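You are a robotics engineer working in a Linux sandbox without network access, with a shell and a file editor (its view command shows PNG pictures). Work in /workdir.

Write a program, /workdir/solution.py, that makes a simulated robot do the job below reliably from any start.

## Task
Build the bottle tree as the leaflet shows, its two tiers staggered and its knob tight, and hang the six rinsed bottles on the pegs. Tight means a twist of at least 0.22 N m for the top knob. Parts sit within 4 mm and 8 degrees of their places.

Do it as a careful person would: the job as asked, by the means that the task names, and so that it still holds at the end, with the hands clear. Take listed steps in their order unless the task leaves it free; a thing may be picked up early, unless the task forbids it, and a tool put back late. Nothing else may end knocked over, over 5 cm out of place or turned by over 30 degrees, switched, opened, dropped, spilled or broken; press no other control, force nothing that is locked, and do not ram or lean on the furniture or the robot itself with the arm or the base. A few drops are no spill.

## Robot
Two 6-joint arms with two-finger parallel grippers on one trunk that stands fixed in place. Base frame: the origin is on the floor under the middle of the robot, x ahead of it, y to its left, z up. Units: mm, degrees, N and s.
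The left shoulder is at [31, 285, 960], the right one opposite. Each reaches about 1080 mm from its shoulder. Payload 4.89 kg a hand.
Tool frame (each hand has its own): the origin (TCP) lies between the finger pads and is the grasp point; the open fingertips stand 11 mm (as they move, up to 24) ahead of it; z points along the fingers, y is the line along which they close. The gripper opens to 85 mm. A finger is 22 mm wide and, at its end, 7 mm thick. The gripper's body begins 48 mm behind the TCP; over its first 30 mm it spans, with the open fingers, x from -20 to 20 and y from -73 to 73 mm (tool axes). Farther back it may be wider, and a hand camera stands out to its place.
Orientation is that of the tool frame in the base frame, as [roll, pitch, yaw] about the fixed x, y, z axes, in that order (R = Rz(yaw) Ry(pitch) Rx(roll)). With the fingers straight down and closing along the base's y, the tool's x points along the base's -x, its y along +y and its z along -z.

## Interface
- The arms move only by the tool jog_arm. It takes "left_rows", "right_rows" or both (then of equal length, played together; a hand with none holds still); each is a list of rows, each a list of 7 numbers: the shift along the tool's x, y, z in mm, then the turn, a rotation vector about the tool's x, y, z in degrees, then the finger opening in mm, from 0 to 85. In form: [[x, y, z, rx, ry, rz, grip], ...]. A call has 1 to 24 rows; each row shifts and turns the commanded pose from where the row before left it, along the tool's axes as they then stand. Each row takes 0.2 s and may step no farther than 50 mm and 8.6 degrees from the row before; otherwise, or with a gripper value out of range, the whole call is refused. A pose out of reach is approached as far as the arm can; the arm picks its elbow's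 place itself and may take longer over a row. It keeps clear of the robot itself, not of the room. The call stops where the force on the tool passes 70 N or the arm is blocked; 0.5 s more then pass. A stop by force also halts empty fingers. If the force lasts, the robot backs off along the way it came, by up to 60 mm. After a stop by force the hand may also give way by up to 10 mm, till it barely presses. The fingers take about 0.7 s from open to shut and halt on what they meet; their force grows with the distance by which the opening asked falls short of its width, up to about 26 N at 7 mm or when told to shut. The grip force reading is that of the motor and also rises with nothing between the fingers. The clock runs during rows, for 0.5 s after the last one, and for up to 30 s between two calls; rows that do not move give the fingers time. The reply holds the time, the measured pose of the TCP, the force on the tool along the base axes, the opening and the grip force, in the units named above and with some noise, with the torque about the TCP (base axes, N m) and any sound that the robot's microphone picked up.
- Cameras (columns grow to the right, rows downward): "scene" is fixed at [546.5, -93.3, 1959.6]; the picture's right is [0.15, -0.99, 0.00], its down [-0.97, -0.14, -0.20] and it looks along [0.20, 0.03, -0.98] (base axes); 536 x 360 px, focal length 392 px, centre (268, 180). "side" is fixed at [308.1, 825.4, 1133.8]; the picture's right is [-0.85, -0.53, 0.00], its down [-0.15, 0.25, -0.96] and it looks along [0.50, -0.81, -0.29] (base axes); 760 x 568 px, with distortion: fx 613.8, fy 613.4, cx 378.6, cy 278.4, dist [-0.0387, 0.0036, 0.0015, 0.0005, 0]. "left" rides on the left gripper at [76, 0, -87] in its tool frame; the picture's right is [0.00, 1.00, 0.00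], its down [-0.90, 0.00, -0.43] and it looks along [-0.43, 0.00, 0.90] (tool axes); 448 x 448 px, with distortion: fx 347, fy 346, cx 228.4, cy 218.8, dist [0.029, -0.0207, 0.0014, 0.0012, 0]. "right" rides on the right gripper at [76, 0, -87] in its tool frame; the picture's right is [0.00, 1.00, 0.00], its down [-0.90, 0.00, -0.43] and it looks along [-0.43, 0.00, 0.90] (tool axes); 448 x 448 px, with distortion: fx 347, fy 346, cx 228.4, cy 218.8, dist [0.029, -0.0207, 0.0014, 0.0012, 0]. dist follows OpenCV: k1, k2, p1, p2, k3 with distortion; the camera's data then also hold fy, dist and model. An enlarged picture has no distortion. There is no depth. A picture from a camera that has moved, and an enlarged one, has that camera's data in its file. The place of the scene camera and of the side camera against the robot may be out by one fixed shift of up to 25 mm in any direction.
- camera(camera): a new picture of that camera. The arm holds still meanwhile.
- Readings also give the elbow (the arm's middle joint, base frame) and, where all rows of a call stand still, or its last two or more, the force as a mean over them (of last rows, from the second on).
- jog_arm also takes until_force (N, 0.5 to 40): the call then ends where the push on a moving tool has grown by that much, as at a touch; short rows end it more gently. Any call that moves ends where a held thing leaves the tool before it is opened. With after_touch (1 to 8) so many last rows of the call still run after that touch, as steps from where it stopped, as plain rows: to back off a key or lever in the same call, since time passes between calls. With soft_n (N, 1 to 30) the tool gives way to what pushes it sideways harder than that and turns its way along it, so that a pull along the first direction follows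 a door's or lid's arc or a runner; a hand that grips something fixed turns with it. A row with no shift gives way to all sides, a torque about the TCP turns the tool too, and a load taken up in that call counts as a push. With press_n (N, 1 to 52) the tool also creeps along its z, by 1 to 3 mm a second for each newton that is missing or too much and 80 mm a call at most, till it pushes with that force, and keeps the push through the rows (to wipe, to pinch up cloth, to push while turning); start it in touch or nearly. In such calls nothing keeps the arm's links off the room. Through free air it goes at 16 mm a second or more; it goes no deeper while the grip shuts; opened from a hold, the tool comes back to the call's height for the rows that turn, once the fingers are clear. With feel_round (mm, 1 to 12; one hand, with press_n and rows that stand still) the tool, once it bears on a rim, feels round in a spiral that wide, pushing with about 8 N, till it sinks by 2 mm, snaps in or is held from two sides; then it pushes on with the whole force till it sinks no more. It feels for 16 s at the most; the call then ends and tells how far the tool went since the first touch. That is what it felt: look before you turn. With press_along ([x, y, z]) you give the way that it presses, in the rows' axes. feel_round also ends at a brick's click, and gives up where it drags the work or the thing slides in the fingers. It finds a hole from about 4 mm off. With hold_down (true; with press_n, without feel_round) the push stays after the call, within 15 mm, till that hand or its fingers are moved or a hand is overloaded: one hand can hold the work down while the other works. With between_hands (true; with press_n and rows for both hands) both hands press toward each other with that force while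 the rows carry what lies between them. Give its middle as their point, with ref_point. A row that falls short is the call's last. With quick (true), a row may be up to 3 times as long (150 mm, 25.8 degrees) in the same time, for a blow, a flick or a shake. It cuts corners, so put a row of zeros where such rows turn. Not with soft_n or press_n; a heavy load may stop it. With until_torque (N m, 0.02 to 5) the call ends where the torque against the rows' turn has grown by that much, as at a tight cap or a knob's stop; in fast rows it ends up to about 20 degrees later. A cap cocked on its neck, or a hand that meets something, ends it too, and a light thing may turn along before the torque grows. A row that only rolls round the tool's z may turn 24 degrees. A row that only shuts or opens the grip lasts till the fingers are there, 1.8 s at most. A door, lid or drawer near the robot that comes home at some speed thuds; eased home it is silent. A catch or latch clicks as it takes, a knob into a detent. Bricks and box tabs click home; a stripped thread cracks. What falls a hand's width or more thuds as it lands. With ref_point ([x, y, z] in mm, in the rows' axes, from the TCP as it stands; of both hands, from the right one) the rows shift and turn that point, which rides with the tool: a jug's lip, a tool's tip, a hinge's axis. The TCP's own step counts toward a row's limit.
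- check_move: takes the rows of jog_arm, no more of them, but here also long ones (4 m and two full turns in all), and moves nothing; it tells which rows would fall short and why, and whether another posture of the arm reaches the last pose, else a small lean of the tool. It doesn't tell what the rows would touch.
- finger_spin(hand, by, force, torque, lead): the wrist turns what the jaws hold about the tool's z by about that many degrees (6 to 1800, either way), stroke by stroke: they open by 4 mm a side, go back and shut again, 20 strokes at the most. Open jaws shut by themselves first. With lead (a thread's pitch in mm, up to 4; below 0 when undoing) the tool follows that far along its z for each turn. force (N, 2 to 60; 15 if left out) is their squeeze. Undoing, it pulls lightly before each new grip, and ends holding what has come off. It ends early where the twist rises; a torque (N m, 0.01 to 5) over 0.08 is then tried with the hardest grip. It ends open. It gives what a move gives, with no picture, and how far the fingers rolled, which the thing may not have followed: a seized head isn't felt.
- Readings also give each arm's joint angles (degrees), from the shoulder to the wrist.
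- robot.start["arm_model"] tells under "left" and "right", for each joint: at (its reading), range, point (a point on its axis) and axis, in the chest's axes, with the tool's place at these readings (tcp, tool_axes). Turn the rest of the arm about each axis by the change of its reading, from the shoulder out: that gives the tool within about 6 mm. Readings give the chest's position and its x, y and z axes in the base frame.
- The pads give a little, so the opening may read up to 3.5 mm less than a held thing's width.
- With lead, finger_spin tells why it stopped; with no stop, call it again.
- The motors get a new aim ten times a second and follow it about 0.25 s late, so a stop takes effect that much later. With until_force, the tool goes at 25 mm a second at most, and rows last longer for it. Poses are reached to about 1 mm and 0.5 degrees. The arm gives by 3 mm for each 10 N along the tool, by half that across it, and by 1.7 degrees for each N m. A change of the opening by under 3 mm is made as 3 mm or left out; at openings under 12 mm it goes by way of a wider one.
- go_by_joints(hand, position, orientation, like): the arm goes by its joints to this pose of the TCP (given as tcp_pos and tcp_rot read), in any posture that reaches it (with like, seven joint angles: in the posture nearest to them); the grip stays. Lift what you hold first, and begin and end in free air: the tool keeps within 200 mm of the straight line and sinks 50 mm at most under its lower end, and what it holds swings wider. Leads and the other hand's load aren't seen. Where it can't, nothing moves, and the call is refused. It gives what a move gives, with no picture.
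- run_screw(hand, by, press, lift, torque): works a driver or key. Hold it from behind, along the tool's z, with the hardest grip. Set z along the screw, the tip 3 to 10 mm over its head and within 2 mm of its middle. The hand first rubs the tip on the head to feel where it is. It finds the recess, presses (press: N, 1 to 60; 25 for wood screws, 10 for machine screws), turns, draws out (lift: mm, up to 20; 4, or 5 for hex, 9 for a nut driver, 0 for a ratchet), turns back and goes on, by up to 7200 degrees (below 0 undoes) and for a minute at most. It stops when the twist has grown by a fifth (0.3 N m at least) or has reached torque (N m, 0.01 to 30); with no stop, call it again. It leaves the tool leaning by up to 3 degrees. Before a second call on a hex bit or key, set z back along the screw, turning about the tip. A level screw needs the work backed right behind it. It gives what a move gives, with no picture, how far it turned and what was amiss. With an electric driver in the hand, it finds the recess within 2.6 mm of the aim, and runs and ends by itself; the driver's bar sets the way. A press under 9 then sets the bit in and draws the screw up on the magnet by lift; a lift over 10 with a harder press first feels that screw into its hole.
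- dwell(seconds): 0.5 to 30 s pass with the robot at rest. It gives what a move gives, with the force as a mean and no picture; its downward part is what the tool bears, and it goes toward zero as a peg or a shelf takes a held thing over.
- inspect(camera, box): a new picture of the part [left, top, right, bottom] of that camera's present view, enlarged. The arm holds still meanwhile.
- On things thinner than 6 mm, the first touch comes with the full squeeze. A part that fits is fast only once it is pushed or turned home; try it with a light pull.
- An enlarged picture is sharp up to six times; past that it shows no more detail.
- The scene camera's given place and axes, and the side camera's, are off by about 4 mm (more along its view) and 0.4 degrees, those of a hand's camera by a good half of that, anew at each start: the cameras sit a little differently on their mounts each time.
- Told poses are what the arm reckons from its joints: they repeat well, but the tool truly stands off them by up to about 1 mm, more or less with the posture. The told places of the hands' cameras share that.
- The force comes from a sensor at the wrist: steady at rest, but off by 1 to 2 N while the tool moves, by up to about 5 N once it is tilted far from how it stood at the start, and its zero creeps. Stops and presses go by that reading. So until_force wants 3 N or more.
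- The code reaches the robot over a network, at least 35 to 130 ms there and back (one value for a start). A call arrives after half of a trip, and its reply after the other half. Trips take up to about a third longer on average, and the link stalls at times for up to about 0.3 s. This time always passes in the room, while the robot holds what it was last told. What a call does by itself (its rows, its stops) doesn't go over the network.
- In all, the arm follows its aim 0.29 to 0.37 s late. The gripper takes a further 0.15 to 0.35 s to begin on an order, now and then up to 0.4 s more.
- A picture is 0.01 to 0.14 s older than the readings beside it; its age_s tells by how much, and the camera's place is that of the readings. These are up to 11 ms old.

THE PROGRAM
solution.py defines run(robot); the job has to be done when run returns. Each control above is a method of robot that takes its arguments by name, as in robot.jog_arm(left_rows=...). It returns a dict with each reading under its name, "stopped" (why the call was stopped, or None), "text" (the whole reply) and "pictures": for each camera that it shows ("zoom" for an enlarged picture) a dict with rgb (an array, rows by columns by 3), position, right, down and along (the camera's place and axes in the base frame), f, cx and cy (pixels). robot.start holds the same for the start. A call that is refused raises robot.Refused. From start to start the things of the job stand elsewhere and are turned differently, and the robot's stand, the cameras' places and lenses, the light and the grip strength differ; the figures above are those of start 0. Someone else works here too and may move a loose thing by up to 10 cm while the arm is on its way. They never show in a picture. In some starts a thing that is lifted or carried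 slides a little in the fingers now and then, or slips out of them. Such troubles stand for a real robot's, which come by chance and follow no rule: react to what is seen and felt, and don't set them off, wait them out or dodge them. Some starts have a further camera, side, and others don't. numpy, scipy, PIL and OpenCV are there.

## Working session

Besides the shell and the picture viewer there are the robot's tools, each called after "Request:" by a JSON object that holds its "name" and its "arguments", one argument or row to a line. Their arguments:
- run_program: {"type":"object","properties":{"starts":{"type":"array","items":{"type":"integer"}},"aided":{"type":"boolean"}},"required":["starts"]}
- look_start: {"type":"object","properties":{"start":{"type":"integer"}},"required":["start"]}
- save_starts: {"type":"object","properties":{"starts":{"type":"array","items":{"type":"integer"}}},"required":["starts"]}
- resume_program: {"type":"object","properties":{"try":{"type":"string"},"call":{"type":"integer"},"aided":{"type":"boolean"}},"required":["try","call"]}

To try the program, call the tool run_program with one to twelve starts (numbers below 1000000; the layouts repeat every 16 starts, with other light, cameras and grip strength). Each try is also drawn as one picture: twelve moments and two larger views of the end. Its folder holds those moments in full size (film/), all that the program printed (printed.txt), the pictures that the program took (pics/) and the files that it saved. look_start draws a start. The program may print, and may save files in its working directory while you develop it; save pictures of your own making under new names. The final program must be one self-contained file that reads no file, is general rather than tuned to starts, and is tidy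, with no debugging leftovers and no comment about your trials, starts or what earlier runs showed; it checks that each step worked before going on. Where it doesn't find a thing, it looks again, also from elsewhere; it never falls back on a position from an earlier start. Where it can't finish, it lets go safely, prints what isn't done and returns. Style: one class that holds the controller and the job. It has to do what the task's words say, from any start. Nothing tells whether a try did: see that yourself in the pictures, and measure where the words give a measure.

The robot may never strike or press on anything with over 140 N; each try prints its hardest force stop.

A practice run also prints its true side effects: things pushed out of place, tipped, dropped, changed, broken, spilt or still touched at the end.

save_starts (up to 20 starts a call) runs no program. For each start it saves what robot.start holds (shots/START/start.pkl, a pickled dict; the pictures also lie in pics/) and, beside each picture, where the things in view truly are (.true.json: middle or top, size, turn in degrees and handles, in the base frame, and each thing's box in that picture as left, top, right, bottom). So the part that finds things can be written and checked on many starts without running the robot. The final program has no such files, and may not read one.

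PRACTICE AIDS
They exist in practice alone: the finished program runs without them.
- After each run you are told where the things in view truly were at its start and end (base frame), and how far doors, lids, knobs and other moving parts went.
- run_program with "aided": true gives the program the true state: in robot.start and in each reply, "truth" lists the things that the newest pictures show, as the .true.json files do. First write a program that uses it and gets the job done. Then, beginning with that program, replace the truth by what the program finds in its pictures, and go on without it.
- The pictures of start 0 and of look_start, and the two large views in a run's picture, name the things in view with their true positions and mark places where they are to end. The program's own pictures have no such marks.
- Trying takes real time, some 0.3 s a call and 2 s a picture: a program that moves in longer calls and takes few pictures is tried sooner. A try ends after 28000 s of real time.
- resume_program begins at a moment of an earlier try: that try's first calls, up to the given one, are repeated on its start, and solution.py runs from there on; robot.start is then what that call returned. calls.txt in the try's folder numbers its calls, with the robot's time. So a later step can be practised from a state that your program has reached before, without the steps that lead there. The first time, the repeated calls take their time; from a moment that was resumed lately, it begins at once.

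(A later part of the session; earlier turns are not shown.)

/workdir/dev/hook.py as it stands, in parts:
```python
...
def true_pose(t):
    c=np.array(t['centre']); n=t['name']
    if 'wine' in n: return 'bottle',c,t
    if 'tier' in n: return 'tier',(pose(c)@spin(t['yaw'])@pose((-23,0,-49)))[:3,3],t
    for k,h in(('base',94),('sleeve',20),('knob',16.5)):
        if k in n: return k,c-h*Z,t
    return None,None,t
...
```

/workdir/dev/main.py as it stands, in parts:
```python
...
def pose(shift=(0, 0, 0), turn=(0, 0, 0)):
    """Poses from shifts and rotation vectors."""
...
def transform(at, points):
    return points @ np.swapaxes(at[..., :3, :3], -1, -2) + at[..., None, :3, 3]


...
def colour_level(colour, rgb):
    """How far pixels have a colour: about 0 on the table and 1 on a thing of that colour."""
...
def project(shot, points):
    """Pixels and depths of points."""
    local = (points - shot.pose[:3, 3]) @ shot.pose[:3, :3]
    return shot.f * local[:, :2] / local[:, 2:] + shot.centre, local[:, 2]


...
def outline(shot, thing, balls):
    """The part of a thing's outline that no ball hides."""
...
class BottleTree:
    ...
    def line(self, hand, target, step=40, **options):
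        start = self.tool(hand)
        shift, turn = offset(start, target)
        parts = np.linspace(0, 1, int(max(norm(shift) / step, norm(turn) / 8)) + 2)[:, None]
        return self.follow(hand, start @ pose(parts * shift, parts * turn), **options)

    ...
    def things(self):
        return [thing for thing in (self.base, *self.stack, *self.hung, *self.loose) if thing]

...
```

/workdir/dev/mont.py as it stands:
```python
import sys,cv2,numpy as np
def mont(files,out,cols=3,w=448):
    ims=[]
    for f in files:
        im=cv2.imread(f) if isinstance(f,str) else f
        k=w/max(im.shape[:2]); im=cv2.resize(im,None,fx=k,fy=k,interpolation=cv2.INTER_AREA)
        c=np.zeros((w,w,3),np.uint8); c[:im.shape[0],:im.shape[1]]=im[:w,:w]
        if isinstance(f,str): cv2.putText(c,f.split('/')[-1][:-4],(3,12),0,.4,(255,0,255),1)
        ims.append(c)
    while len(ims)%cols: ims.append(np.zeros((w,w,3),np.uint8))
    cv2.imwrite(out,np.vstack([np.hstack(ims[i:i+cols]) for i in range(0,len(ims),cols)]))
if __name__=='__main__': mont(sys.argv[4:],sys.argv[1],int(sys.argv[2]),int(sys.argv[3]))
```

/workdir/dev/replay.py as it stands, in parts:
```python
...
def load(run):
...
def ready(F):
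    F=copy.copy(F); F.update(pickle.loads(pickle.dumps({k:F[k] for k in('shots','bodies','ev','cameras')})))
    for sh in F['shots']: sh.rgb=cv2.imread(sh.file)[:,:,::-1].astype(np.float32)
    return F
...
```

```bash
cd /workdir/dev; cat main.py | sed -n 421,900p
```

```text
                for block in (shot, shot.camera):
                    if id(block) in slots:
                        slope[:, slots[id(block)]] = -leverage(shot.pose, points, pull)
                slopes.append(slope[found] / (0.4 * window))
                misses.append(miss[found] / (0.4 * window))
            part.support = matched / max(part.seen, 1)
        slope, miss = np.concatenate(slopes), np.concatenate(misses)
        step = np.zeros(len(state))
        for _ in range(6):
            weight = 0.5 / (1 + (miss - slope @ step) ** 2) ** 2
            normal = slope.T @ (slope * weight[:, None]) + np.diag(stiffness)
            step = np.linalg.solve(normal, slope.T @ (weight * miss) - stiffness * state)
        state += step
    settle()
    for part in bodies:
        part.shift = state[slots[id(part)]][:3]


def on_plane(shot, pixel, height):
    ray = shot.pose[:3, :3] @ np.append((pixel - shot.centre) / shot.f, 1)
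    return shot.pose[:3, 3] + ray * (height - shot.pose[2, 3]) / min(ray[2], -1e-3)


def search(shot, name, table, known):
    """Places where a thing of that name may lie on the table, the likeliest first."""
    kind = KINDS[name]
    level = colour_level(kind.colour, shot.rgb)
    alike = [thing for thing in known if thing.kind.colour == kind.colour]
    level[cv2.dilate(silhouette(shot, alike), np.ones((5, 5))) > 0] = 0
    scale = shot.f / norm(on_plane(shot, shot.centre, table) - shot.pose[:3, 3])
    blobs = gaussian_filter(level, kind.blob * scale) - gaussian_filter(level, 2.5 * kind.blob * scale)
    peaks = np.argwhere((blobs == maximum_filter(blobs, int(2 * kind.blob * scale) + 1)) & (blobs > 0.08))
    half, play = int((7 * kind.blob + 20) * scale), int(1.5 * kind.blob * scale) + 2
    padded = np.pad(level, half + play)
    band = np.ones((2 * int(5 * scale + 1.5) + 1,) * 2)
    found = []
    for row, column in sorted(peaks, key=lambda peak: -blobs[tuple(peak)]):
        seed = np.array([column, row])
        spot = on_plane(shot, seed, table + 30)
        if len(found) > 15 or not ((spot[:2] > WORK_AREA[0]) & (spot[:2] < WORK_AREA[1])).all():
            continue
        patch = padded[row:row + 2 * (half + play) + 1, column:column + 2 * (half + play) + 1]
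        options = []
        for rest in rise(table) @ kind.rests:
            middle = transform(rest, kind.middle[None])[0]
            thing = make_thing(name, pose(on_plane(shot, seed, middle[2]) - middle) @ rest)
            inside = silhouette(shot, [thing], seed - half, 2 * half + 1)
            ring = cv2.dilate(inside, band) - inside
            template = inside / max(inside.sum(), 1) - ring / max(ring.sum(), 1)
            _, score, _, best = cv2.minMaxLoc(
                cv2.matchTemplate(patch, template.astype(np.float32), cv2.TM_CCORR))
            thing.pose = pose(on_plane(shot, seed + best - play, middle[2]) - middle) @ rest
            options.append((score, thing))
        found.append(max(options, key=lambda option: option[0]))
    return [thing for score, thing in sorted(found, key=lambda option: -option[0])[:10] if score > 0.15]


# ---------------------------------------------------------------- the job

class BottleTree:
    """The controller and the job. A step that fails raises RuntimeError and is tried again."""

    def __init__(self, robot):
        self.robot = robot
        self.readings = robot.start
        self.opening = dict.fromkeys(SIDE, 85.0)
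        self.cameras = {}
        for name in ("scene", *SIDE):
            picture = robot.start["pictures"][name]
            carrier = self.tool(name) if name in SIDE else np.eye(4)
            self.cameras[name] = Record(
                mount=inv(carrier) @ camera_pose(picture), error=np.eye(4), f=picture["f"],
                centre=np.array([picture["cx"], picture["cy"]]),
                size=np.array(picture["rgb"].shape[1::-1]),
                spread=np.repeat((2.5, 0.3) if name in SIDE else (12, 0.5), 3))
        self.table = WORK_MIDDLE[2]
        self.base = None
        self.stack, self.hung, self.loose = [], [], []
        self.held = None
        self.tight = False

    # ------------------------------------------------------------ moving

    def tool(self, hand):
        at = pose(self.readings[hand + "_tcp_pos"])
        at[:3, :3] = Rotation.from_euler("xyz", self.readings[hand + "_tcp_rot"], degrees=True).as_matrix()
        return at

    def force(self, hand):
        return np.array(self.readings[hand + "_wrist_force"])

    def follow(self, hand, path, **options):
        """Goes along poses, the first being the present one. False if the robot stopped it."""
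        rows = np.c_[(*offset(path[:-1], path[1:]), np.full(len(path) - 1, self.opening[hand]))].tolist()
        for first in range(0, len(rows), 24):
            self.readings = self.robot.jog_arm(**{hand + "_rows": rows[first:first + 24]}, **options)
            if self.readings["stopped"]:
                return False
        return True

    def line(self, hand, target, step=40, **options):
        start = self.tool(hand)
        shift, turn = offset(start, target)
        parts = np.linspace(0, 1, int(max(norm(shift) / step, norm(turn) / 8)) + 2)[:, None]
        return self.follow(hand, start @ pose(parts * shift, parts * turn), **options)

    def settle(self, hand, target):
        """Ends a move in free air at its target."""
        for _ in range(2):
            shift, turn = offset(self.tool(hand), target)
            if norm(shift) < 0.7 and norm(turn) < 0.5:
                return
            self.require(self.line(hand, target))

    def grip(self, hand, opening):
        self.opening[hand] = float(opening)
        self.follow(hand, np.array([self.tool(hand)] * 2))

    def require(self, went):
        if not went:
            raise RuntimeError(self.readings["stopped"])

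    def things(self):
        return [thing for thing in (self.base, *self.stack, *self.hung, *self.loose) if thing]

    def arm_balls(self, hand):
        tool = self.tool(hand)
        centres = place_arm(hand, solve_arm(hand, tool)[0])[1]
        return np.r_[move_balls(tool, hand_balls(self.readings[hand + "_opening"])),
                     np.c_[centres, np.full(len(centres), ARM_RADIUS)]]

    def obstacles(self, hand):
        other = self.tool(OTHER[hand])
        rods = [move_rods(thing.pose, thing.kind.rods) for thing in self.things()]
        return np.concatenate([*rods, [rod(420, 130, other @ rise(-380))]])

    def clearance(self, hand, joints, balls, rods, floor):
        """Least distance from the arm, with these balls on its tool, to rods, floor and forearm."""
        tool, arm = place_arm(hand, joints)
        carried = transform(tool, balls[:, :3])
        centres = np.concatenate([carried, arm], -2)
        radii = np.r_[balls[:, 3], np.full(arm.shape[-2], ARM_RADIUS)]
        room = np.minimum(rod_distance(centres, rods), centres[..., 2] - floor) - radii
        far = balls[:, 2] > -200
        own = norm(carried[..., far, None, :] - arm[..., None, :6, :], axis=-1).min(-1)
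        return np.minimum(room.min(-1), (own - balls[far, 3] - ARM_RADIUS).min(-1))

    def strain(self, hand, stations, rods, floor):
        """A cost for each choice of stations (tool poses, opening); infinite if one is barred."""
        solved = [solve_arm(hand, tools) for tools, _ in stations]
        reserve = np.min([reserve for _, reserve in solved], 0)
        cost = np.where(reserve > 0, 40 * np.exp(-np.maximum(reserve, 0) / 15), np.inf)
        for (joints, _), (_, opening) in zip(solved, stations):
            free = np.isfinite(cost)
            if free.any():
                room = self.clearance(hand, joints[free], hand_balls(opening), rods, floor)
                cost[free] += np.where(room > 1, 15 * np.exp(-np.maximum(room, 0) / 5), np.inf)
        return cost + abs(solved[0][0][..., 4] - 90) / 60 + abs(solved[0][0][..., 5]) / 120

    def joint_path(self, hand, start, end, step, turn):
        """Joint angles from start to end, with tool poses no farther apart than step and turn."""
        shifts, turns = offset(*(place_arm(hand, np.linspace(start, end, 13))[0][part]
                                 for part in (slice(0, -1), slice(1, None))))
        count = 12.2 * max(norm(shifts, axis=1).max() / step, norm(turns, axis=1).max() / turn)
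        return np.linspace(start, end, int(count) + 2)

    def travel(self, hand, target):
        """Goes to a pose by the cheapest free way over two raised via poses."""
        balls = hand_balls(self.opening[hand])
        if self.held and self.held.hand == hand:
            balls = np.r_[balls, move_balls(self.held.hold, self.held.thing.kind.balls)]
        rods = self.obstacles(hand)

        def vias(at):
            home = unit((shoulder(hand) - at[:3, 3]) * (X + Y))
            poses = np.array([pose(up * Z + back * home) @ at for up, back in (
                (0, 0), (60, 0), (140, 0), (240, 0), (60, 70), (150, 150), (260, 260))])
            joints, reserve = solve_arm(hand, poses)
            return [joints[0], *joints[1:][reserve[1:] > 5]]

        def cost(start, end):
            if start is end:
                return 0
            path = self.joint_path(hand, start, end, 20, 6)
            room = self.clearance(hand, path, balls, rods, self.table)
            low = place_arm(hand, path)[0][:, 2, 3] < self.table + 170
            if room[1:].min() < min(0, room[0] - 1):
                return np.inf
            return 5 + (1 + 30 * np.exp(-room / 14) + 2 * low).sum()

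        firsts, lasts = vias(self.tool(hand)), vias(target)
        leave = [cost(firsts[0], via) for via in firsts]
        arrive = [cost(via, lasts[0]) for via in lasts]
        total, i, j = min((leave[i] + cost(firsts[i], lasts[j]) + arrive[j], i, j)
                          for i, j in product(range(len(firsts)), range(len(lasts))))
        if not np.isfinite(total):
            raise RuntimeError(f"no free way for the {hand} hand")
        for start, end in ((firsts[0], firsts[i]), (firsts[i], lasts[j]), (lasts[j], lasts[0])):
            if start is not end:
                present = solve_arm(hand, self.tool(hand))[0]
                self.require(self.follow(hand, place_arm(hand, self.joint_path(hand, present, end, 45, 8))[0]))
        shift, turn = offset(self.tool(hand), target)
        if norm(shift) > 15 or norm(turn) > 6:
            raise RuntimeError(f"the {hand} hand fell short")

    def aim(self, hand, eye, target, roll=0):
        """The tool pose that puts a hand's camera at eye, looking at target."""
        sight = unit(target - eye)
        heading = np.degrees(np.arctan2(sight[1], sight[0]))
        camera = pose(eye) @ spin(heading) @ leaning(angle(sight, -Z), 90 + roll)
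        return camera @ inv(self.cameras[hand].mount)

    def park(self):
        """Both hands go where they hide nothing from the scene camera and can watch the tree."""
        for hand in sorted(SIDE, key=lambda name: -self.tool(name)[0, 3]):
            eye = np.array([390, 400 * SIDE[hand], 1130])
            target = self.aim(hand, eye, WORK_MIDDLE + 120 * Z)
            shift, turn = offset(self.tool(hand), target)
            if norm(shift) > 15 or norm(turn) > 6:
                self.travel(hand, target)

    # ------------------------------------------------------------ looking

    def take(self, name, target=None, radius=None):
        """An undistorted picture, enlarged to a ball about the target if one is given."""
        camera = self.cameras[name]
        middle, half = camera.size / 2, camera.size / 2
        if target is not None:
            carrier = self.tool(name) if name in SIDE else np.eye(4)
            local = transform(inv(carrier @ camera.mount @ camera.error), target[None])[0]
            depth = max(local[2], 1)
            half = half * np.clip(camera.f * radius / depth / half[1], 1 / 6, 1)
            middle = np.clip(camera.centre + camera.f * local[:2] / depth, half, camera.size - half)
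        box = np.round(np.r_[middle - half, middle + half]).astype(int).tolist()
        picture = self.robot.inspect(camera=name, box=box)["pictures"]["zoom"]
        told = camera_pose(picture)
        return Record(
            camera=camera, rgb=picture["rgb"].astype(np.float32), f=picture["f"],
            centre=np.array([picture["cx"], picture["cy"]]) - 0.5, told=told, pose=told @ camera.error,
            arms=np.concatenate([self.arm_balls(hand) for hand in SIDE]),
            spread=np.repeat((0.5, 0.06) if name in SIDE else (0.2, 0.02), 3))

    def fit(self, shots, bodies, reaches=(8, 5, 3, 2, 1.2), cameras=()):
        everything = self.things() + ([self.held.thing] if self.held else [])
        fit_outlines(shots, bodies, everything, reaches, cameras)

    def tree_body(self, spread=(3, 3, 0.5, 0.1, 0.1, 0.3)):
        return body([self.base, *self.stack], self.base.pose, spread)

    def resting_body(self, thing, spread=(8, 8, 2, 0.5, 0.5, 6)):
        return body([thing], pose(middle_of(thing)), spread)

    def lookouts(self):
        """Cameras that overlook the table: the scene camera first, then the hands, moved over it."""
        self.park()
        yield "scene"
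        for hand, x in product(SIDE, (950, 720)):
            eye = np.array([x - 330, 280 * SIDE[hand], 1280])
            self.travel(hand, self.aim(hand, eye, np.array([x, 200 * SIDE[hand], self.table])))
            yield hand
            self.park()

    def find_base(self):
        for camera in self.lookouts():
            shot = self.take(camera)
            for thing in search(shot, "base", self.table, []):
                found = self.resting_body(thing, (15, 15, 3, 0.1, 0.1, 0.1))
                self.fit([shot], [found], (20, 12, 8, 5))
                if found.support > 0.6:
                    self.base = thing
                    self.park()
                    return
        raise RuntimeError("the base is not to be seen")

    def views_of_base(self, hand):
        """Takes a hand's camera round the base. Gives whole views and close ones of the post's top."""
        centre, rods = self.base.pose[:3, 3], self.obstacles(hand)
        home = unit((shoulder(hand) - centre) * (X + Y))
        whole, close = [self.take(hand, centre + 80 * Z, 190)], []
        for turn, slope, roll, distance, height in (
                (-60, 78, 0, 270, 130), (0, 20, 0, 350, 70), (60, 78, 0, 270, 130), (0, 58, -150, 330, 100)):
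            for share in (1, 0.8, 0.6):
                sight = transform(spin(share * turn * SIDE[hand]), home[None])[0]
                eye = height * Z + distance * (np.sin(np.radians(slope)) * sight + np.cos(np.radians(slope)) * Z)
                target = self.aim(hand, centre + eye, centre + height * Z, share * roll * SIDE[hand])
                if self.strain(hand, [(target[None], 85)], rods, self.table + 105)[0] < 30:
                    self.travel(hand, target)
                    whole.append(self.take(hand))
                    close.append(self.take(hand, centre + 165 * Z, 35))
                    break
        self.park()
        return whole, close

    def calibrate(self):
        """Measures the base from several sides, and with it how the cameras sit on their mounts."""
        self.find_base()
        shots, details = [self.take("scene", middle_of(self.base), 200)], []
        for hand in SIDE:
            whole, close = self.views_of_base(hand)
            shots += whole
            details += close
        cameras = list(self.cameras.values())
        self.fit(shots, [self.tree_body((20, 20, 5, 0.05, 0.05, 0.1))], (35, 25, 15, 8, 4, 2), cameras)
        options = []
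        for start in self.base.pose @ spin(np.arange(0, 60, 15)):
            self.base.pose = start
            tree = self.tree_body((1, 1, 1, 0.05, 0.05, 8))
            self.fit(details, [tree], (2, 1.2, 0.8, 0.5))
            options.append((tree.support, self.base.pose))
        self.base.pose = max(options, key=lambda option: option[0])[1]
        tree = self.tree_body((3, 3, 3, 0.05, 0.05, 3))
        self.fit(shots + details, [tree], (2, 1.2, 0.8, 0.8), cameras)
        if tree.support < 0.5:
            raise RuntimeError("the base could not be measured")
        self.table = self.base.pose[2, 3]

    def missing(self, name):
        known = sum(thing.name == name for thing in self.things())
        return KINDS[name].count - known

    def confirm(self, camera, thing):
        """Whether an enlarged picture shows a loose thing about where it is thought to be."""
        found = self.resting_body(thing, (6, 6, 0.3, 0.1, 0.1, 5))
        self.fit([self.take(camera, middle_of(thing), thing.kind.size + 20)], [found], (10, 7, 4, 2))
        return found.support > 0.65 and found.seen > 15

    def find_loose(self, camera):
        """Follows the loose things that are known and searches for the others."""
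        shot = self.take(camera)
        for thing in list(self.loose):
            start, found = thing.pose, self.resting_body(thing, (3, 3, 0.3, 0.1, 0.1, 2))
            self.fit([shot], [found], (6, 4))
            thing.pose = start
            still = found.support > 0.75 and norm(found.shift) < 4
            if found.seen > 5 and not still and not self.confirm(camera, thing):
                self.forget(thing)
        for name in ("tier", "bottle", "knob", "sleeve"):
            for thing in search(shot, name, self.table, self.things()) if self.missing(name) else []:
                apart = all(norm(middle_of(thing) - middle_of(other)) > 35 for other in self.loose)
                if apart and self.missing(name) and self.confirm(camera, thing):
                    self.loose.append(thing)

    def forget(self, thing):
        self.loose = [other for other in self.loose if other is not thing]

    def survey(self, name):
        """Brings the loose things up to date; looks from elsewhere till one of that name is seen."""
        for camera in self.lookouts():
            self.find_loose(camera)
            if any(thing.name == name for thing in self.loose):
                self.park()
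                return
        raise RuntimeError(f"no {name} is to be seen")

    # ------------------------------------------------------------ planning

    def entry_height(self, name, seat):
        """How far along its bore a part stands off its seat before it goes on."""
        if name == "bottle":
            return PEG_LENGTH + ENTRY_GAP
        return self.table + STUD_TOP + ENTRY_GAP - seat[2, 3]

    def plan(self, hand, thing, seat):
        """The cheapest grasp with which a hand can take a thing and put it on a seat."""
        kind, rods = thing.kind, self.obstacles(hand)
        tools = kind.turns @ kind.grasps.tools[:, None]
        take, put = thing.pose @ tools, seat @ tools
        floor = self.table + (12 if thing.name == "bottle" else 0)
        others = rods[(rods[:, None] != move_rods(thing.pose, kind.rods)).any(-1).all(-1)]
        taking = self.strain(hand, [(take, kind.opening), (take @ rise(-BACK_OFF), kind.opening)], rods, floor)
        taking += self.strain(hand, [(take, kind.width), (rise(LIFT) @ take, kind.width)], others, floor)
        entry = self.entry_height(thing.name, seat)
        stations = [(seat @ rise(height) @ tools, kind.width) for height in np.linspace(entry, 0, 4)]
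        stations += [(put @ rise(back), kind.width + 14) for back in (0, -BACK_OFF / 2, -BACK_OFF)]
        putting = self.strain(hand, stations, others, self.table)
        costs = kind.grasps.costs + taking.min(1) + putting.min(1)
        best = costs.argmin()
        return Record(cost=costs[best], hand=hand, thing=thing, hold=inv(kind.grasps.tools[best]),
                      grip=kind.grasps.grips[best], take_turn=kind.turns[taking[best].argmin()],
                      put_turn=kind.turns[putting[best].argmin()])

    def best_plan(self, name, seat, hands):
        """The best plan over the loose things of that name, each taken by the nearer hand."""
        things = [thing for thing in self.loose if thing.name == name]
        for choices in (hands, SIDE):
            plans = []
            for hand in choices:
                near = sorted(things, key=lambda thing: norm(middle_of(thing) - shoulder(hand)))
                own = [thing for thing in near if SIDE[hand] * (middle_of(thing)[1] - seat[1, 3]) > -150]
                plans += [self.plan(hand, thing, seat) for thing in (own if choices is hands else near)[:2]]
            plans = [plan for plan in plans if np.isfinite(plan.cost)]
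            if plans:
                return min(plans, key=lambda plan: plan.cost)
        raise RuntimeError(f"no hand can bring a {name} to its place")

    # ------------------------------------------------------------ handling

    def check_hold(self):
        hand, thing = self.held.hand, self.held.thing
        if abs(self.readings[hand + "_opening"] - thing.kind.width + 1) > 5:
            raise RuntimeError(f"the {hand} hand does not hold the {thing.name}")

    def pick(self, plan):
        hand, thing = plan.hand, plan.thing
        thing.pose = thing.pose @ plan.take_turn
        self.opening[hand] = float(thing.kind.opening)
        self.travel(hand, thing.pose @ inv(plan.hold) @ rise(-BACK_OFF))
        shot = self.take(hand, middle_of(thing), thing.kind.size + 25)
        shot.spread = shot.spread / 10
        found = self.resting_body(thing)
        self.fit([shot], [found], (10, 7, 4, 2, 1.2))
        if found.support < 0.55:
            self.forget(thing)
            raise RuntimeError(f"the {thing.name} is no longer where it was")
        grasp = thing.pose @ inv(plan.hold)
        self.settle(hand, grasp @ rise(-BACK_OFF))
        self.require(self.line(hand, grasp, 10, until_force=7))
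        self.settle(hand, grasp)
        plan.hold, plan.origin = inv(self.tool(hand)) @ thing.pose, thing.pose
        self.grip(hand, max(thing.kind.width - 12, 0))
        self.held = plan
        self.forget(thing)
        self.check_hold()
        self.require(self.line(hand, rise(LIFT) @ grasp, 20))
        self.check_hold()

    def measure_hold(self, support, seat):
        """Measures the held thing against what it is to go on. Gives the seat as it now stands."""
        plan, before = self.held, support.things[0].pose
        hand, thing = plan.hand, plan.thing
        tool = self.tool(hand)
        thing.pose = tool @ plan.hold
        shots = [self.take(hand), self.take(OTHER[hand], thing.pose[:3, 3], thing.kind.size + 45),
                 self.take("scene", thing.pose[:3, 3], 150)]
        shots[0].spread = shots[0].spread / 10
        for shot in shots[1:]:
            shot.spread = np.repeat((1, 0.1), 3)
        held = body([thing], thing.pose @ plan.grip, (3, 0.7, 4, 1, 5, 4))
        self.fit(shots, [held, support])
        if held.support < 0.5 or support.support < 0.5:
            raise RuntimeError(f"the {thing.name} or its place is not seen as it should be")
        plan.hold = inv(tool) @ thing.pose
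        return support.things[0].pose @ inv(before) @ seat

    def slide(self, seat, height, step):
        """Moves the held thing along its bore to a height over its seat. Gives the height reached."""
        hand, hold = self.held.hand, self.held.hold
        for _ in range(3):
            went = self.line(hand, seat @ rise(height) @ inv(hold), step, until_force=6)
            self.check_hold()
            push = (self.force(hand) - self.held.free_force) @ seat[:3, 2]
            if went or push > 5:
                break
        return (inv(seat) @ self.tool(hand) @ hold)[2, 3]

    def put(self, seat, support):
        """Carries the held thing to its seat, slides it home and lets go."""
        plan = self.held
        hand, name = plan.hand, plan.thing.name
        seat = seat @ plan.put_turn
        entry = self.entry_height(name, seat)
        inside = max(entry - ENTRY_GAP - (16 if name == "bottle" else 32), 3)
        self.travel(hand, seat @ rise(entry) @ inv(plan.hold))
        for _ in range(ATTEMPTS):
            self.check_hold()
            self.settle(hand, seat @ rise(entry) @ inv(plan.hold))
            seat = self.measure_hold(support(), seat)
            target = seat @ rise(entry) @ inv(plan.hold)
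            shift, turn = offset(self.tool(hand), target)
            if norm(shift) > 4 or norm(turn) > 3:
                continue
            self.settle(hand, target)
            plan.free_force = self.force(hand)
            for height, step in ((inside, 3), (3, 10), (-1.5, 1.5)):
                reached = self.slide(seat, height, step)
                if reached > height + 3:
                    break
            if reached < 3:
                plan.thing.pose, self.held = seat, None
                self.grip(hand, plan.thing.kind.width + 14)
```

```bash
cd /workdir/dev; cat hook.py h_full.py replay.py mk.sh ed.py; ls /workdir/runs
```

```text
# ======================= development hook (not part of the final program)
import pickle, sys, time
def true_pose(t):
    c=np.array(t['centre']); n=t['name']
    if 'wine' in n: return 'bottle',c,t
    if 'tier' in n: return 'tier',(pose(c)@spin(t['yaw'])@pose((-23,0,-49)))[:3,3],t
    for k,h in(('base',94),('sleeve',20),('knob',16.5)):
        if k in n: return k,c-h*Z,t
    return None,None,t
def f1(v): return '('+' '.join(f'{x:.1f}' for x in np.ravel(v))+')'
class Spy:
    def __init__(s,r): s.r=r; s.start=r.start; s.Refused=r.Refused; s.truth=r.start.get('truth'); s.n=0; s.log=open('moves.txt','w',buffering=1)
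    def __getattr__(s,name):
        def call(**k):
            out=getattr(s.r,name)(**k); s.n+=1
            if name=='inspect': s.truth=out.get('truth'); s.truths[s.n]=s.truth
            else:
                h='left' if 'left_rows' in k else 'right'; rows=k.get(h+'_rows',[])
                fr=sys._getframe(1); names=[]
                while fr and len(names)<4: names.append(fr.f_code.co_name); fr=fr.f_back
                extra=out['text'].split('chest axes')[-1].split(']]')[-1].strip()[:200]
                print(s.n,out['clock'],h[0],'<'.join(n for n in names if n not in('follow','require')),len(rows),f1(out[h+'_tcp_pos']),'F',f1(out[h+'_wrist_force']),'M',out[h+'_moment'],'g',out[h+'_opening'],(out['stopped'] or '')[:70],extra,file=s.log)
            return out
        return call
    truths={}
class Dev(BottleTree):
    nfit=0
    def take(s,name,*a):
        shot=BottleTree.take(s,name,*a); shot.call=s.robot.n; shot.pic=len(s.robot.truths)-1; shot.name=name; return shot
    def fit(s,shots,bodies,reaches=(8,5,3,2,1.2),cameras=()):
        who=sys._getframe(1).f_code.co_name; s.nfit+=1
        ev=s.things()+([s.held.thing] if s.held else [])
        keep=[sh.rgb for sh in shots]; allt={id(t):t for t in ev+[t for b in bodies for t in b.things]}.values(); kinds=[t.kind for t in allt]
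        for sh in shots: sh.rgb=None
        for t in allt: t.kind=None
        with open('fits.pkl','ab') as f: pickle.dump(dict(n=s.nfit,who=who,shots=shots,bodies=bodies,ev=ev,reaches=reaches,cameras=cameras,truth=[s.robot.truths.get(sh.call) for sh in shots]),f)
        for sh,r in zip(shots,keep): sh.rgb=r
        for t,k in zip(allt,kinds): t.kind=k
        BottleTree.fit(s,shots,bodies,reaches,cameras)
        T=[true_pose(t) for sh in shots for t in (s.robot.truths.get(sh.call) or [])]
        for b in bodies:
            th=b.things[0]; p=th.pose[:3,3]+(95*th.pose[:3,2] if th.name=='bottle' else 0); yaw=np.degrees(np.arctan2(th.pose[1,0],th.pose[0,0]))
            e=min([(norm(p-c),f1(p-c)+(f' yaw {(yaw-t["yaw"]+30)%60-30:.1f}' if n in('base','tier') else '')) for n,c,t in T if n==th.name],default=(0,''))[1]
            d=inv(b.frame)@th.pose@inv(b.starts[0])@b.frame
            print(f'  fit{s.nfit} {who} {th.name} seen {b.seen} sup {b.support:.2f} at {f1(p)} moved {f1(offset(np.eye(4),d))} err {e}',file=s.robot.log)
def run(robot):
    t=time.time(); Dev(Spy(robot)).run(); print('real',round(time.time()-t),'cpu',round(time.process_time()))
import pickle,glob,sys,json,copy
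sys.path.insert(0,'/workdir/dev')
import main; from main import *
import mont
exec(open('/workdir/dev/hook.py').read().split('class Spy')[0])
def load(run):
    d=glob.glob(f'/workdir/runs/{run}')[0]; out=[]
    pics=sorted(glob.glob(d+'/pics/*_zoom.json'),key=lambda f:int(f.split('/')[-1].split('_')[0])); J=[json.load(open(f)) for f in pics]
    with open(d+'/fits.pkl','rb') as f:
        while True:
            try: F=pickle.load(f)
            except EOFError: break
            for t in F['ev']+[t for b in F['bodies'] for t in b.things]: t.kind=KINDS[t.name]
            for sh in F['shots']:
                c=[(int(p.split('/')[-1].split('_')[0]),p) for p,j in zip(pics,J) if abs(j['f']-sh.f)<.11 and norm(j['position']-sh.told[:3,3])<.12 and norm(j['along']-sh.told[:3,2])<3e-4 and abs(j['cx']-.5-sh.centre[0])<.11]
                k=getattr(sh,'pic',None)
                sh.file=pics[k][:-4]+'png' if k is not None else min(c,key=lambda c:abs(c[0]-sh.call))[1][:-4]+'png'
            out.append(F)
    return out
def ready(F):
    F=copy.copy(F); F.update(pickle.loads(pickle.dumps({k:F[k] for k in('shots','bodies','ev','cameras')})))
    for sh in F['shots']: sh.rgb=cv2.imread(sh.file)[:,:,::-1].astype(np.float32)
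    return F
def refit(F,reaches=None):
    fit_outlines(F['shots'],F['bodies'],F['ev'],reaches or F['reaches'],F['cameras']); return F
def overlay(F,k=2):
    ims=[]
    for sh in F['shots']:
        im=cv2.resize(sh.rgb[:,:,::-1].astype(np.uint8),None,fx=k,fy=k)
        for b in F['bodies']:
            for th in b.things:
                balls=np.concatenate([sh.arms]+[move_balls(o.pose,o.kind.balls) for o in F['ev'] if o is not th])
                P,N=outline(sh,th,balls)
                if not len(P): continue
                px,dp=project(sh,P); sc=sh.f/np.median(dp); m,ok=find_edges(sh,th.kind.colour,px,N,np.clip(1.2*sc,2.5,45))
                for p,a,o in zip(px,m,ok): cv2.circle(im,tuple(int(round(v*k+(k-1)/2)) for v in p),2,(255,255,0) if o and abs(a)<max(1.2,.6*sc) else (255,0,255),-1)
        ims.append(im)
    return ims
if __name__=='__main__':
    L=load(sys.argv[1]); ims=[]
    for n in sys.argv[2:]:
        F=refit(ready(L[int(n)-1])); print(n,F['who'],[(b.things[0].name,b.seen,round(b.support,2)) for b in F['bodies']]); ims+=overlay(F)
    mont.mont(ims,'/tmp/a.png',min(len(ims),3 if len(ims)<10 else 5),560 if len(ims)<10 else 380)
#!/bin/sh
cd /workdir; cat dev/main.py dev/hook.py dev/${1:-h_full.py} > solution.py; python3 -c "import solution"; date
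"usage: from ed import *; rep(old,new); fn(name,newsrc); save()"
import re
P='/workdir/dev/main.py'; S=[open(P).read()]
def rep(a,b):
    assert S[0].count(a)==1,(S[0].count(a),a); S[0]=S[0].replace(a,b)
def fn(name,new):
    m=re.search(r'^( *)def '+name+r'\(',S[0],re.M) if not name.startswith('.') else re.search(r'^(    )def '+name[1:]+r'\(',S[0],re.M)
    ind=len(m.group(1)); lines=S[0][m.start():].split('\n'); n=1
    while n<len(lines) and (not lines[n].strip() or len(lines[n])-len(lines[n].lstrip())>ind): n+=1
    while not lines[n-1].strip(): n-=1
    new=new.strip('\n')
    if not new: 
        while not lines[n].strip(): n+=1
    S[0]=S[0][:m.start()]+'\n'.join(([new] if new else [])+lines[n:])
def save(): open(P,'w').write(S[0]); compile(S[0],P,'exec')
002_start0
003_start0
004_start0
005_start13
006_start13
007_start13
008_start13
009_start13
010_start18
010_start25
010_start28
010_start29
011_start16
011_start22
011_start29
```

```bash
cd /workdir/dev; cat main.py | sed -n 901,1200p; python3 replay.py 011_start16 84 91
```

```text
                self.line(hand, self.tool(hand) @ rise(-BACK_OFF), 20)
                return
            self.require(self.line(hand, seat @ rise(entry) @ inv(plan.hold), 10))
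        raise RuntimeError(f"the {name} does not go on")

    def let_go(self):
        """Sets a held thing down where it was taken, and frees the hands."""
        plan = self.held
        if plan and abs(self.readings[plan.hand + "_opening"] - plan.thing.kind.width + 1) <= 5:
            target = plan.origin @ inv(plan.hold)
            self.travel(plan.hand, rise(LIFT) @ target)
            self.line(plan.hand, rise(-3) @ target, 4, until_force=5)
            plan.thing.pose = plan.origin
            self.loose.append(plan.thing)
        self.held = None
        if plan:
            self.grip(plan.hand, plan.thing.kind.opening)
            self.line(plan.hand, self.tool(plan.hand) @ rise(-BACK_OFF), 20)
        self.park()

    def seen_on(self, name, seat):
        """The thing of that name that is seen at a seat, or None."""
        self.park()
        thing = make_thing(name, seat)
        shots = [self.take(camera, middle_of(thing), thing.kind.size + 30) for camera in self.cameras]
        found = body([thing], seat, (1.5, 1.5, 4, 4, 4, 4))
        self.fit(shots, [found])
        shift = offset(seat, thing.pose)[0]
        if found.support > 0.5 and abs(shift[2]) < 4 and angle(seat[:3, 2], thing.pose[:3, 2]) < 8:
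            return thing
        return None

    def mount(self, name, seat, support, hands):
        """Brings a loose thing to a seat and gives it back as it is seen there."""
        for _ in range(ATTEMPTS):
            plan = None
            try:
                self.survey(name)
                plan = self.best_plan(name, seat(), hands)
                self.pick(plan)
                self.put(seat(), support)
                self.loose.append(plan.thing)
            except RuntimeError as trouble:
                print(f"{name}: {trouble}")
                self.let_go()
                continue
            self.park()
            self.forget(plan.thing)
            thing = self.seen_on(name, seat())
            if thing:
                return thing
            print(f"{name}: not seen in its place")
        raise RuntimeError(f"a {name} could not be put in its place")

    # ------------------------------------------------------------ the knob

    def plan_stroke(self, knob):
        """The hand, grasp and range of headings with the longest free turn about the knob."""
        headings = np.arange(-360, 361, 5)
        strokes = []
        for hand, lean, flip in product(SIDE, (0, 5, 10, 15, 20, 25), (0, 180)):
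            grasp = rise(29) @ leaning(lean, flip)
            tools = pose(knob.pose[:3, 3]) @ spin(headings) @ grasp
            stations = [(tools, 54), (rise(KNOB_START - knob.pose[2, 3] + self.table - 9) @ tools, 54),
                        (tools @ rise(-30), 54)]
            rods = self.obstacles(hand)
            joints, reserve = solve_arm(hand, tools)
            free = np.isfinite(self.strain(hand, stations, rods[rods[:, 2] < knob.pose[2, 3] - 1], self.table))
            free &= (reserve > 8) & (abs(np.gradient(joints[:, 5])) < 15)
            edges = np.flatnonzero(np.diff(np.r_[False, free, False])).reshape(-1, 2)
            for low, high in edges:
                sweep = min(headings[high - 1] - headings[low], 190)
                middle = (headings[high - 1] + headings[low]) / 2
                strokes.append(Record(hand=hand, grasp=grasp, sweep=sweep, start=middle + sweep / 2,
                                      merit=sweep - 2 * lean - flip / 20))
        strokes = [stroke for stroke in strokes if stroke.sweep >= 30]
        if not strokes:
            raise RuntimeError("no hand can turn the knob")
        return max(strokes, key=lambda stroke: stroke.merit)

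    def tighten(self, knob):
        """Screws the knob down, stroke by stroke, till the twist at rest shows that it is tight."""
        stroke = self.plan_stroke(knob)
        hand, seat_height = stroke.hand, self.table + STACK[-1][1]
        axis, turned = self.base.pose[:3, 3] * (X + Y), 0.0

        def tools(headings, sunk):
            height = np.maximum(self.table + KNOB_START - PITCH * sunk / 360, seat_height)
            return pose(axis + np.multiply.outer(height, Z)) @ spin(headings) @ stroke.grasp

        def heading():
            axes = (self.tool(hand) @ inv(stroke.grasp))[:3, 0]
            middle = stroke.start - stroke.sweep / 2
            return (np.degrees(np.arctan2(axes[1], axes[0])) - middle + 180) % 360 - 180 + middle

        def swing(end, step, sunk, **options):
            start = heading()
            parts = np.linspace(0, 1, int(abs(end - start) / step) + 2)
            path = tools(start + parts * (end - start), turned + parts * sunk)
            path[0] = self.tool(hand)
            return self.follow(hand, path, **options)

        def twist():
            return self.readings[hand + "_moment"][2]

        self.opening[hand] = 54.0
        self.travel(hand, tools(stroke.start, 0) @ rise(-30))
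        self.settle(hand, tools(stroke.start, 0) @ rise(-30))
        self.require(self.line(hand, tools(stroke.start, 0), 10, until_force=7))
        end = stroke.start - stroke.sweep
        while turned < 360 * 9 and not self.tight:
            self.settle(hand, tools(stroke.start, turned))
            idle = twist()
            self.grip(hand, 30)
            if abs(self.readings[hand + "_opening"] - knob.kind.width + 1) > 5:
                break
            swing(end, 8, stroke.sweep, until_torque=0.25)
            twists = [twist() - idle]
            while heading() > end + 4 and len(twists) < 9 and twists[-1] < TWIST_AIM:
                if len(twists) > 2 and max(twists[-2:]) < 0.15:
                    break
                swing(heading() - 4, 8, 0)
                twists.append(twist() - idle)
            holding = twist()
            turned += stroke.start - heading()
            self.grip(hand, 54)
            self.tight = holding - twist() > TIGHT and (twists[-1] >= TWIST_AIM or len(twists) == 9)
            if not self.tight:
                self.require(swing(stroke.start, 22, 0, quick=True))
        self.grip(hand, 54)
        self.line(hand, self.tool(hand) @ rise(-BACK_OFF), 20)
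        if not self.tight:
            raise RuntimeError("the knob does not get tight")

    # ------------------------------------------------------------ the steps

    def reach_to(self, hand, seat):
        return norm((seat @ rise(190))[:3, 3] - shoulder(hand))

    def build(self):
        """Threads sleeves and tiers on the post; the peg farthest from both arms goes on top."""
        def farthest(turn):
            pegs = self.base.pose @ rise(STACK[1][1]) @ spin(turn) @ PEGS
            return max(min(self.reach_to(hand, peg) for hand in SIDE) for peg in pegs)

        turn = min((0, 60), key=farthest)
        for name, height in STACK:
            level = rise(KNOB_START if name == "knob" else height) @ spin(turn)
            thing = self.mount(name, lambda: self.base.pose @ level, self.tree_body, list(SIDE))
            self.stack.append(thing)
            turn += 60 * (name == "tier")
            print(f"The {name} is on.")

    def fasten(self):
        knob = self.stack.pop()
        self.loose.append(knob)
        self.tighten(knob)
        self.park()
        self.forget(knob)
        seen = self.seen_on("knob", self.base.pose @ rise(STACK[-1][1]))
        self.stack.append(seen or knob)
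        if not seen:
            self.tight = False
            raise RuntimeError("the knob is not down on the upper tier")
        print("The knob is tight.")

    def hang(self):
        """Fills the lower tier's pegs, then the upper one's, the far pegs first."""
        tiers = [thing for thing in self.stack if thing.name == "tier"]
        places = [Record(tier=tier, peg=peg, level=level) for level, tier in enumerate(tiers) for peg in PEGS]
        places.sort(key=lambda place: (place.level, -(place.tier.pose @ place.peg)[0, 3]))
        while places:
            place = places[0]
            bias = [np.subtract(*(self.reach_to(hand, each.tier.pose @ each.peg) ** 8 for hand in SIDE))
                    for each in places]
            on_left = sum(middle_of(thing)[1] > self.base.pose[1, 3]
                          for thing in self.loose if thing.name == "bottle")
            hand = "left" if sorted(bias).index(bias[0]) < on_left else "right"
            self.hung.append(self.mount(
                "bottle", lambda: place.tier.pose @ place.peg,
                lambda: body([place.tier], place.tier.pose, (2, 2, 1, 0.5, 0.5, 2)), [hand]))
            places.pop(0)
            print(f"Bottle {len(self.hung)} hangs.")

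    def run(self):
        try:
            self.calibrate()
            self.build()
            self.fasten()
            self.hang()
            print("The bottle tree is built and holds the six bottles.")
        except (RuntimeError, self.robot.Refused) as trouble:
            print(f"Stopped: {trouble}.")
            self.let_go()
            print(f"Not done: {len(STACK) - len(self.stack)} parts are not on the post, the knob is "
                  f"{'' if self.tight else 'not '}tight, {KINDS['bottle'].count - len(self.hung)} "
                  "bottles do not hang.")


def run(robot):
    BottleTree(robot).run()
84 pick [('bottle', 159, np.float64(0.4))]
91 pick [('bottle', 163, np.float64(0.49))]
```

View /tmp/a.png

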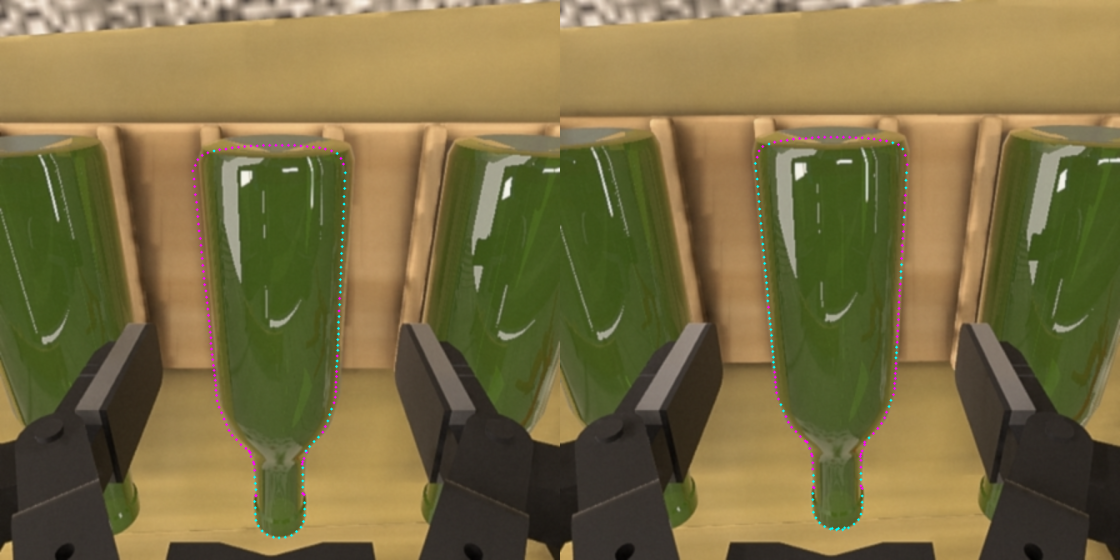

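```bash
cd /workdir/dev; grep -n "pick bottle" ../runs/011_start*/moves.txt; cat > b1.py <<'E'
from replay import *
ims=[]
for run in ('011_start16','011_start29'):
    L=load(run)
    Fs=[F for F in L if F['who']=='pick' and F['bodies'][0].things[0].name=='bottle']
    F=ready(Fs[0]); sh=F['shots'][0]; print(sh.file,sh.rgb.shape)
    im=sh.rgb[:,:,::-1].astype(np.uint8)
    lv=colour_level('green',sh.rgb); lv=np.clip(lv*200+20,0,255).astype(np.uint8)
    ims+=[im[60:448,100:340],cv2.cvtColor(lv,cv2.COLOR_GRAY2BGR)[60:448,100:340]]
mont.mont(ims,'/tmp/a.png',4,480)
E
python3 b1.py
```

```text
../runs/011_start16/moves.txt:291:  fit84 pick bottle seen 159 sup 0.40 at (749.9 -351.1 769.8) moved (6.5 -3.4 -2.5 0.0 0.3 1.3) err (4.9 -3.1 -3.2)
../runs/011_start16/moves.txt:300:  fit91 pick bottle seen 163 sup 0.49 at (749.8 -349.9 769.1) moved (6.4 -2.0 -3.2 0.0 -0.2 0.4) err (4.8 -1.9 -3.9)
../runs/011_start16/moves.txt:309:  fit98 pick bottle seen 160 sup 0.39 at (749.7 -351.3 769.7) moved (6.6 -3.6 -2.5 0.0 0.3 1.3) err (4.7 -3.3 -3.3)
../runs/011_start16/moves.txt:318:  fit105 pick bottle seen 163 sup 0.51 at (749.8 -349.9 769.2) moved (6.5 -2.0 -3.2 0.0 -0.3 0.5) err (4.8 -1.9 -3.8)
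../runs/011_start16/moves.txt:327:  fit112 pick bottle seen 161 sup 0.35 at (749.5 -351.0 769.9) moved (6.4 -3.4 -2.3 0.0 0.4 1.3) err (4.5 -3.0 -3.1)
../runs/011_start29/moves.txt:262:  fit75 pick bottle seen 155 sup 0.48 at (750.3 380.0 768.3) moved (2.8 0.1 -4.3 0.0 -0.6 -0.5) err (2.3 -0.0 -4.7)
../runs/011_start29/moves.txt:271:  fit82 pick bottle seen 155 sup 0.50 at (750.5 379.6 768.3) moved (3.0 -0.3 -4.2 0.0 -0.5 -0.4) err (2.5 -0.4 -4.7)
../runs/011_start29/moves.txt:280:  fit89 pick bottle seen 156 sup 0.44 at (750.3 379.7 769.6) moved (2.9 -0.1 -2.9 0.0 -0.3 -0.9) err (2.3 -0.3 -3.4)
../runs/011_start29/moves.txt:289:  fit96 pick bottle seen 155 sup 0.41 at (750.3 379.9 769.6) moved (2.9 0.1 -2.8 0.0 -0.2 -0.8) err (2.3 -0.1 -3.4)
../runs/011_start29/moves.txt:298:  fit103 pick bottle seen 155 sup 0.41 at (749.8 380.3 770.9) moved (2.3 0.5 -1.6 0.0 -0.3 -0.8) err (1.8 0.3 -2.1)
/workdir/runs/011_start16/pics/325_zoom.png (448, 448, 3)
/workdir/runs/011_start29/pics/297_zoom.png (448, 448, 3)
```

View /tmp/a.png

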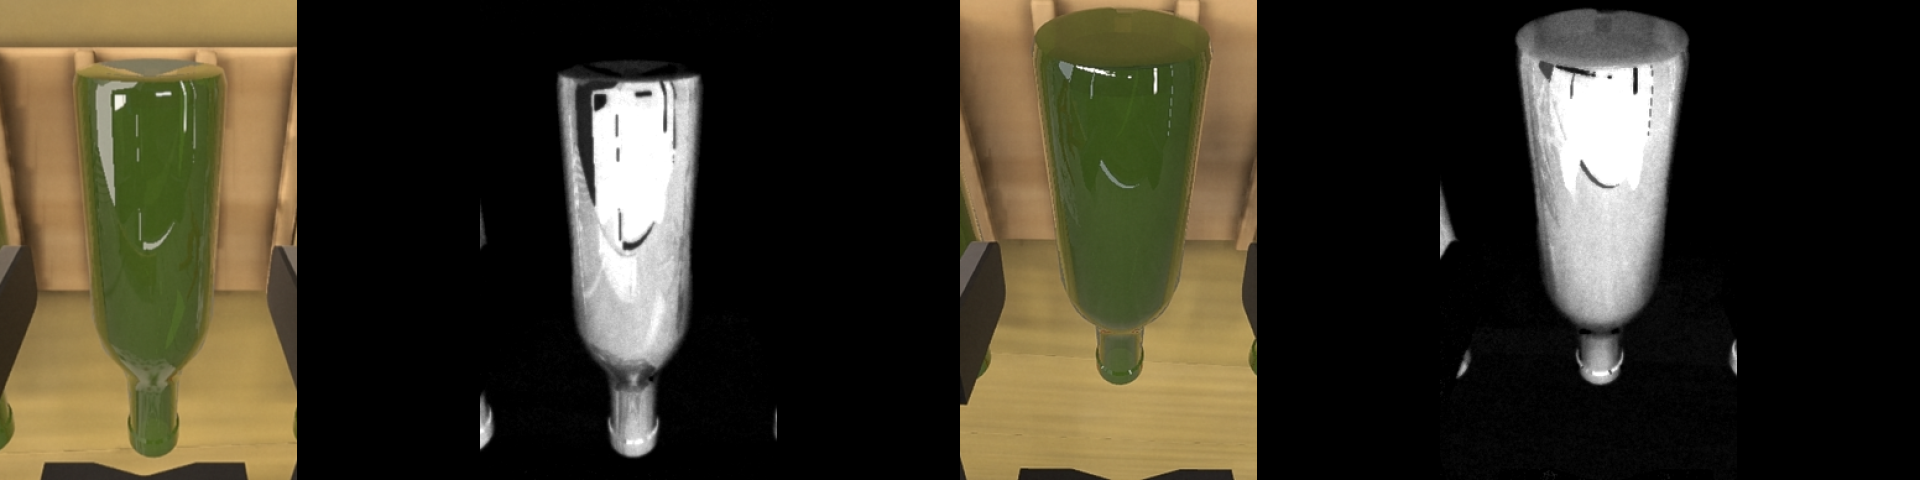

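```bash
cd /workdir/dev; cat > b2.py <<'E'
from replay import *
import matplotlib; matplotlib.use('Agg'); import matplotlib.pyplot as plt
fig,ax=plt.subplots(4,5,figsize=(18,11))
row=0
for run,who in (('011_start16','pick'),('011_start29','pick'),('011_start16','confirm'),('011_start29','confirm')):
    L=load(run)
    Fs=[F for F in L if F['who']==who and F['bodies'][0].things[0].name=='bottle']
    prof={k:[] for k in range(5)}
    for F in Fs[:3]:
        F=ready(F); sh=F['shots'][0]; th=F['bodies'][0].things[0]
        T=[true_pose(t) for t in F['truth'][0]]; p=th.pose[:3,3]+95*th.pose[:3,2]
        _,c,t=min([x for x in T if x[0]=='bottle'],key=lambda x:norm(x[1]-p))
        d=np.array([np.cos(np.radians(t['yaw']-90)),np.sin(np.radians(t['yaw']-90)),0])
        P=np.eye(4); P[:3,2]=d; P[:3,0]=Z; P[:3,1]=np.cross(d,Z); P[:3,3]=c-95*d+Z; th.pose=P
        pts,N=outline(sh,th,sh.arms); px,dp=project(sh,pts); s=transform(inv(P),pts)[:,2]
        mm=np.arange(-8,8.1,.25); line=px[:,None]+(mm[None,:]*sh.f/dp[:,None])[...,None]*N[:,None]
        rgb=np.stack([map_coordinates(pl,[line[...,1],line[...,0]],order=1,mode='nearest') for pl in np.moveaxis(sh.rgb,-1,0)],-1)
        r,g,b=np.moveaxis(rgb,-1,0); lv=((g - r) / (g + r + 15) + (2 * g - r - b) / (2 * g + r + b + 30)) / 0.3
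        for k,(a,bb) in enumerate(((-1,12),(12,42),(42,85),(85,184),(184,200))):
            prof[k]+=list(lv[(s>a)&(s<=bb)])
    for k in range(5):
        A=np.array(prof[k])
        if len(A):
            ax[row,k].plot(mm,A.T,color='gray',lw=.3); ax[row,k].plot(mm,np.median(A,0),'r',lw=2); ax[row,k].grid(); ax[row,k].set_title(f'{run} {who} sec{k}')
    row+=1
plt.tight_layout(); plt.savefig('/tmp/a.png',dpi=80)
E
python3 b2.py
```

```text
Traceback (most recent call last):
  File "/workdir/dev/b2.py", line 2, in <module>
    import matplotlib; matplotlib.use('Agg'); import matplotlib.pyplot as plt
    ^^^^^^^^^^^^^^^^^
ModuleNotFoundError: No module named 'matplotlib'
```

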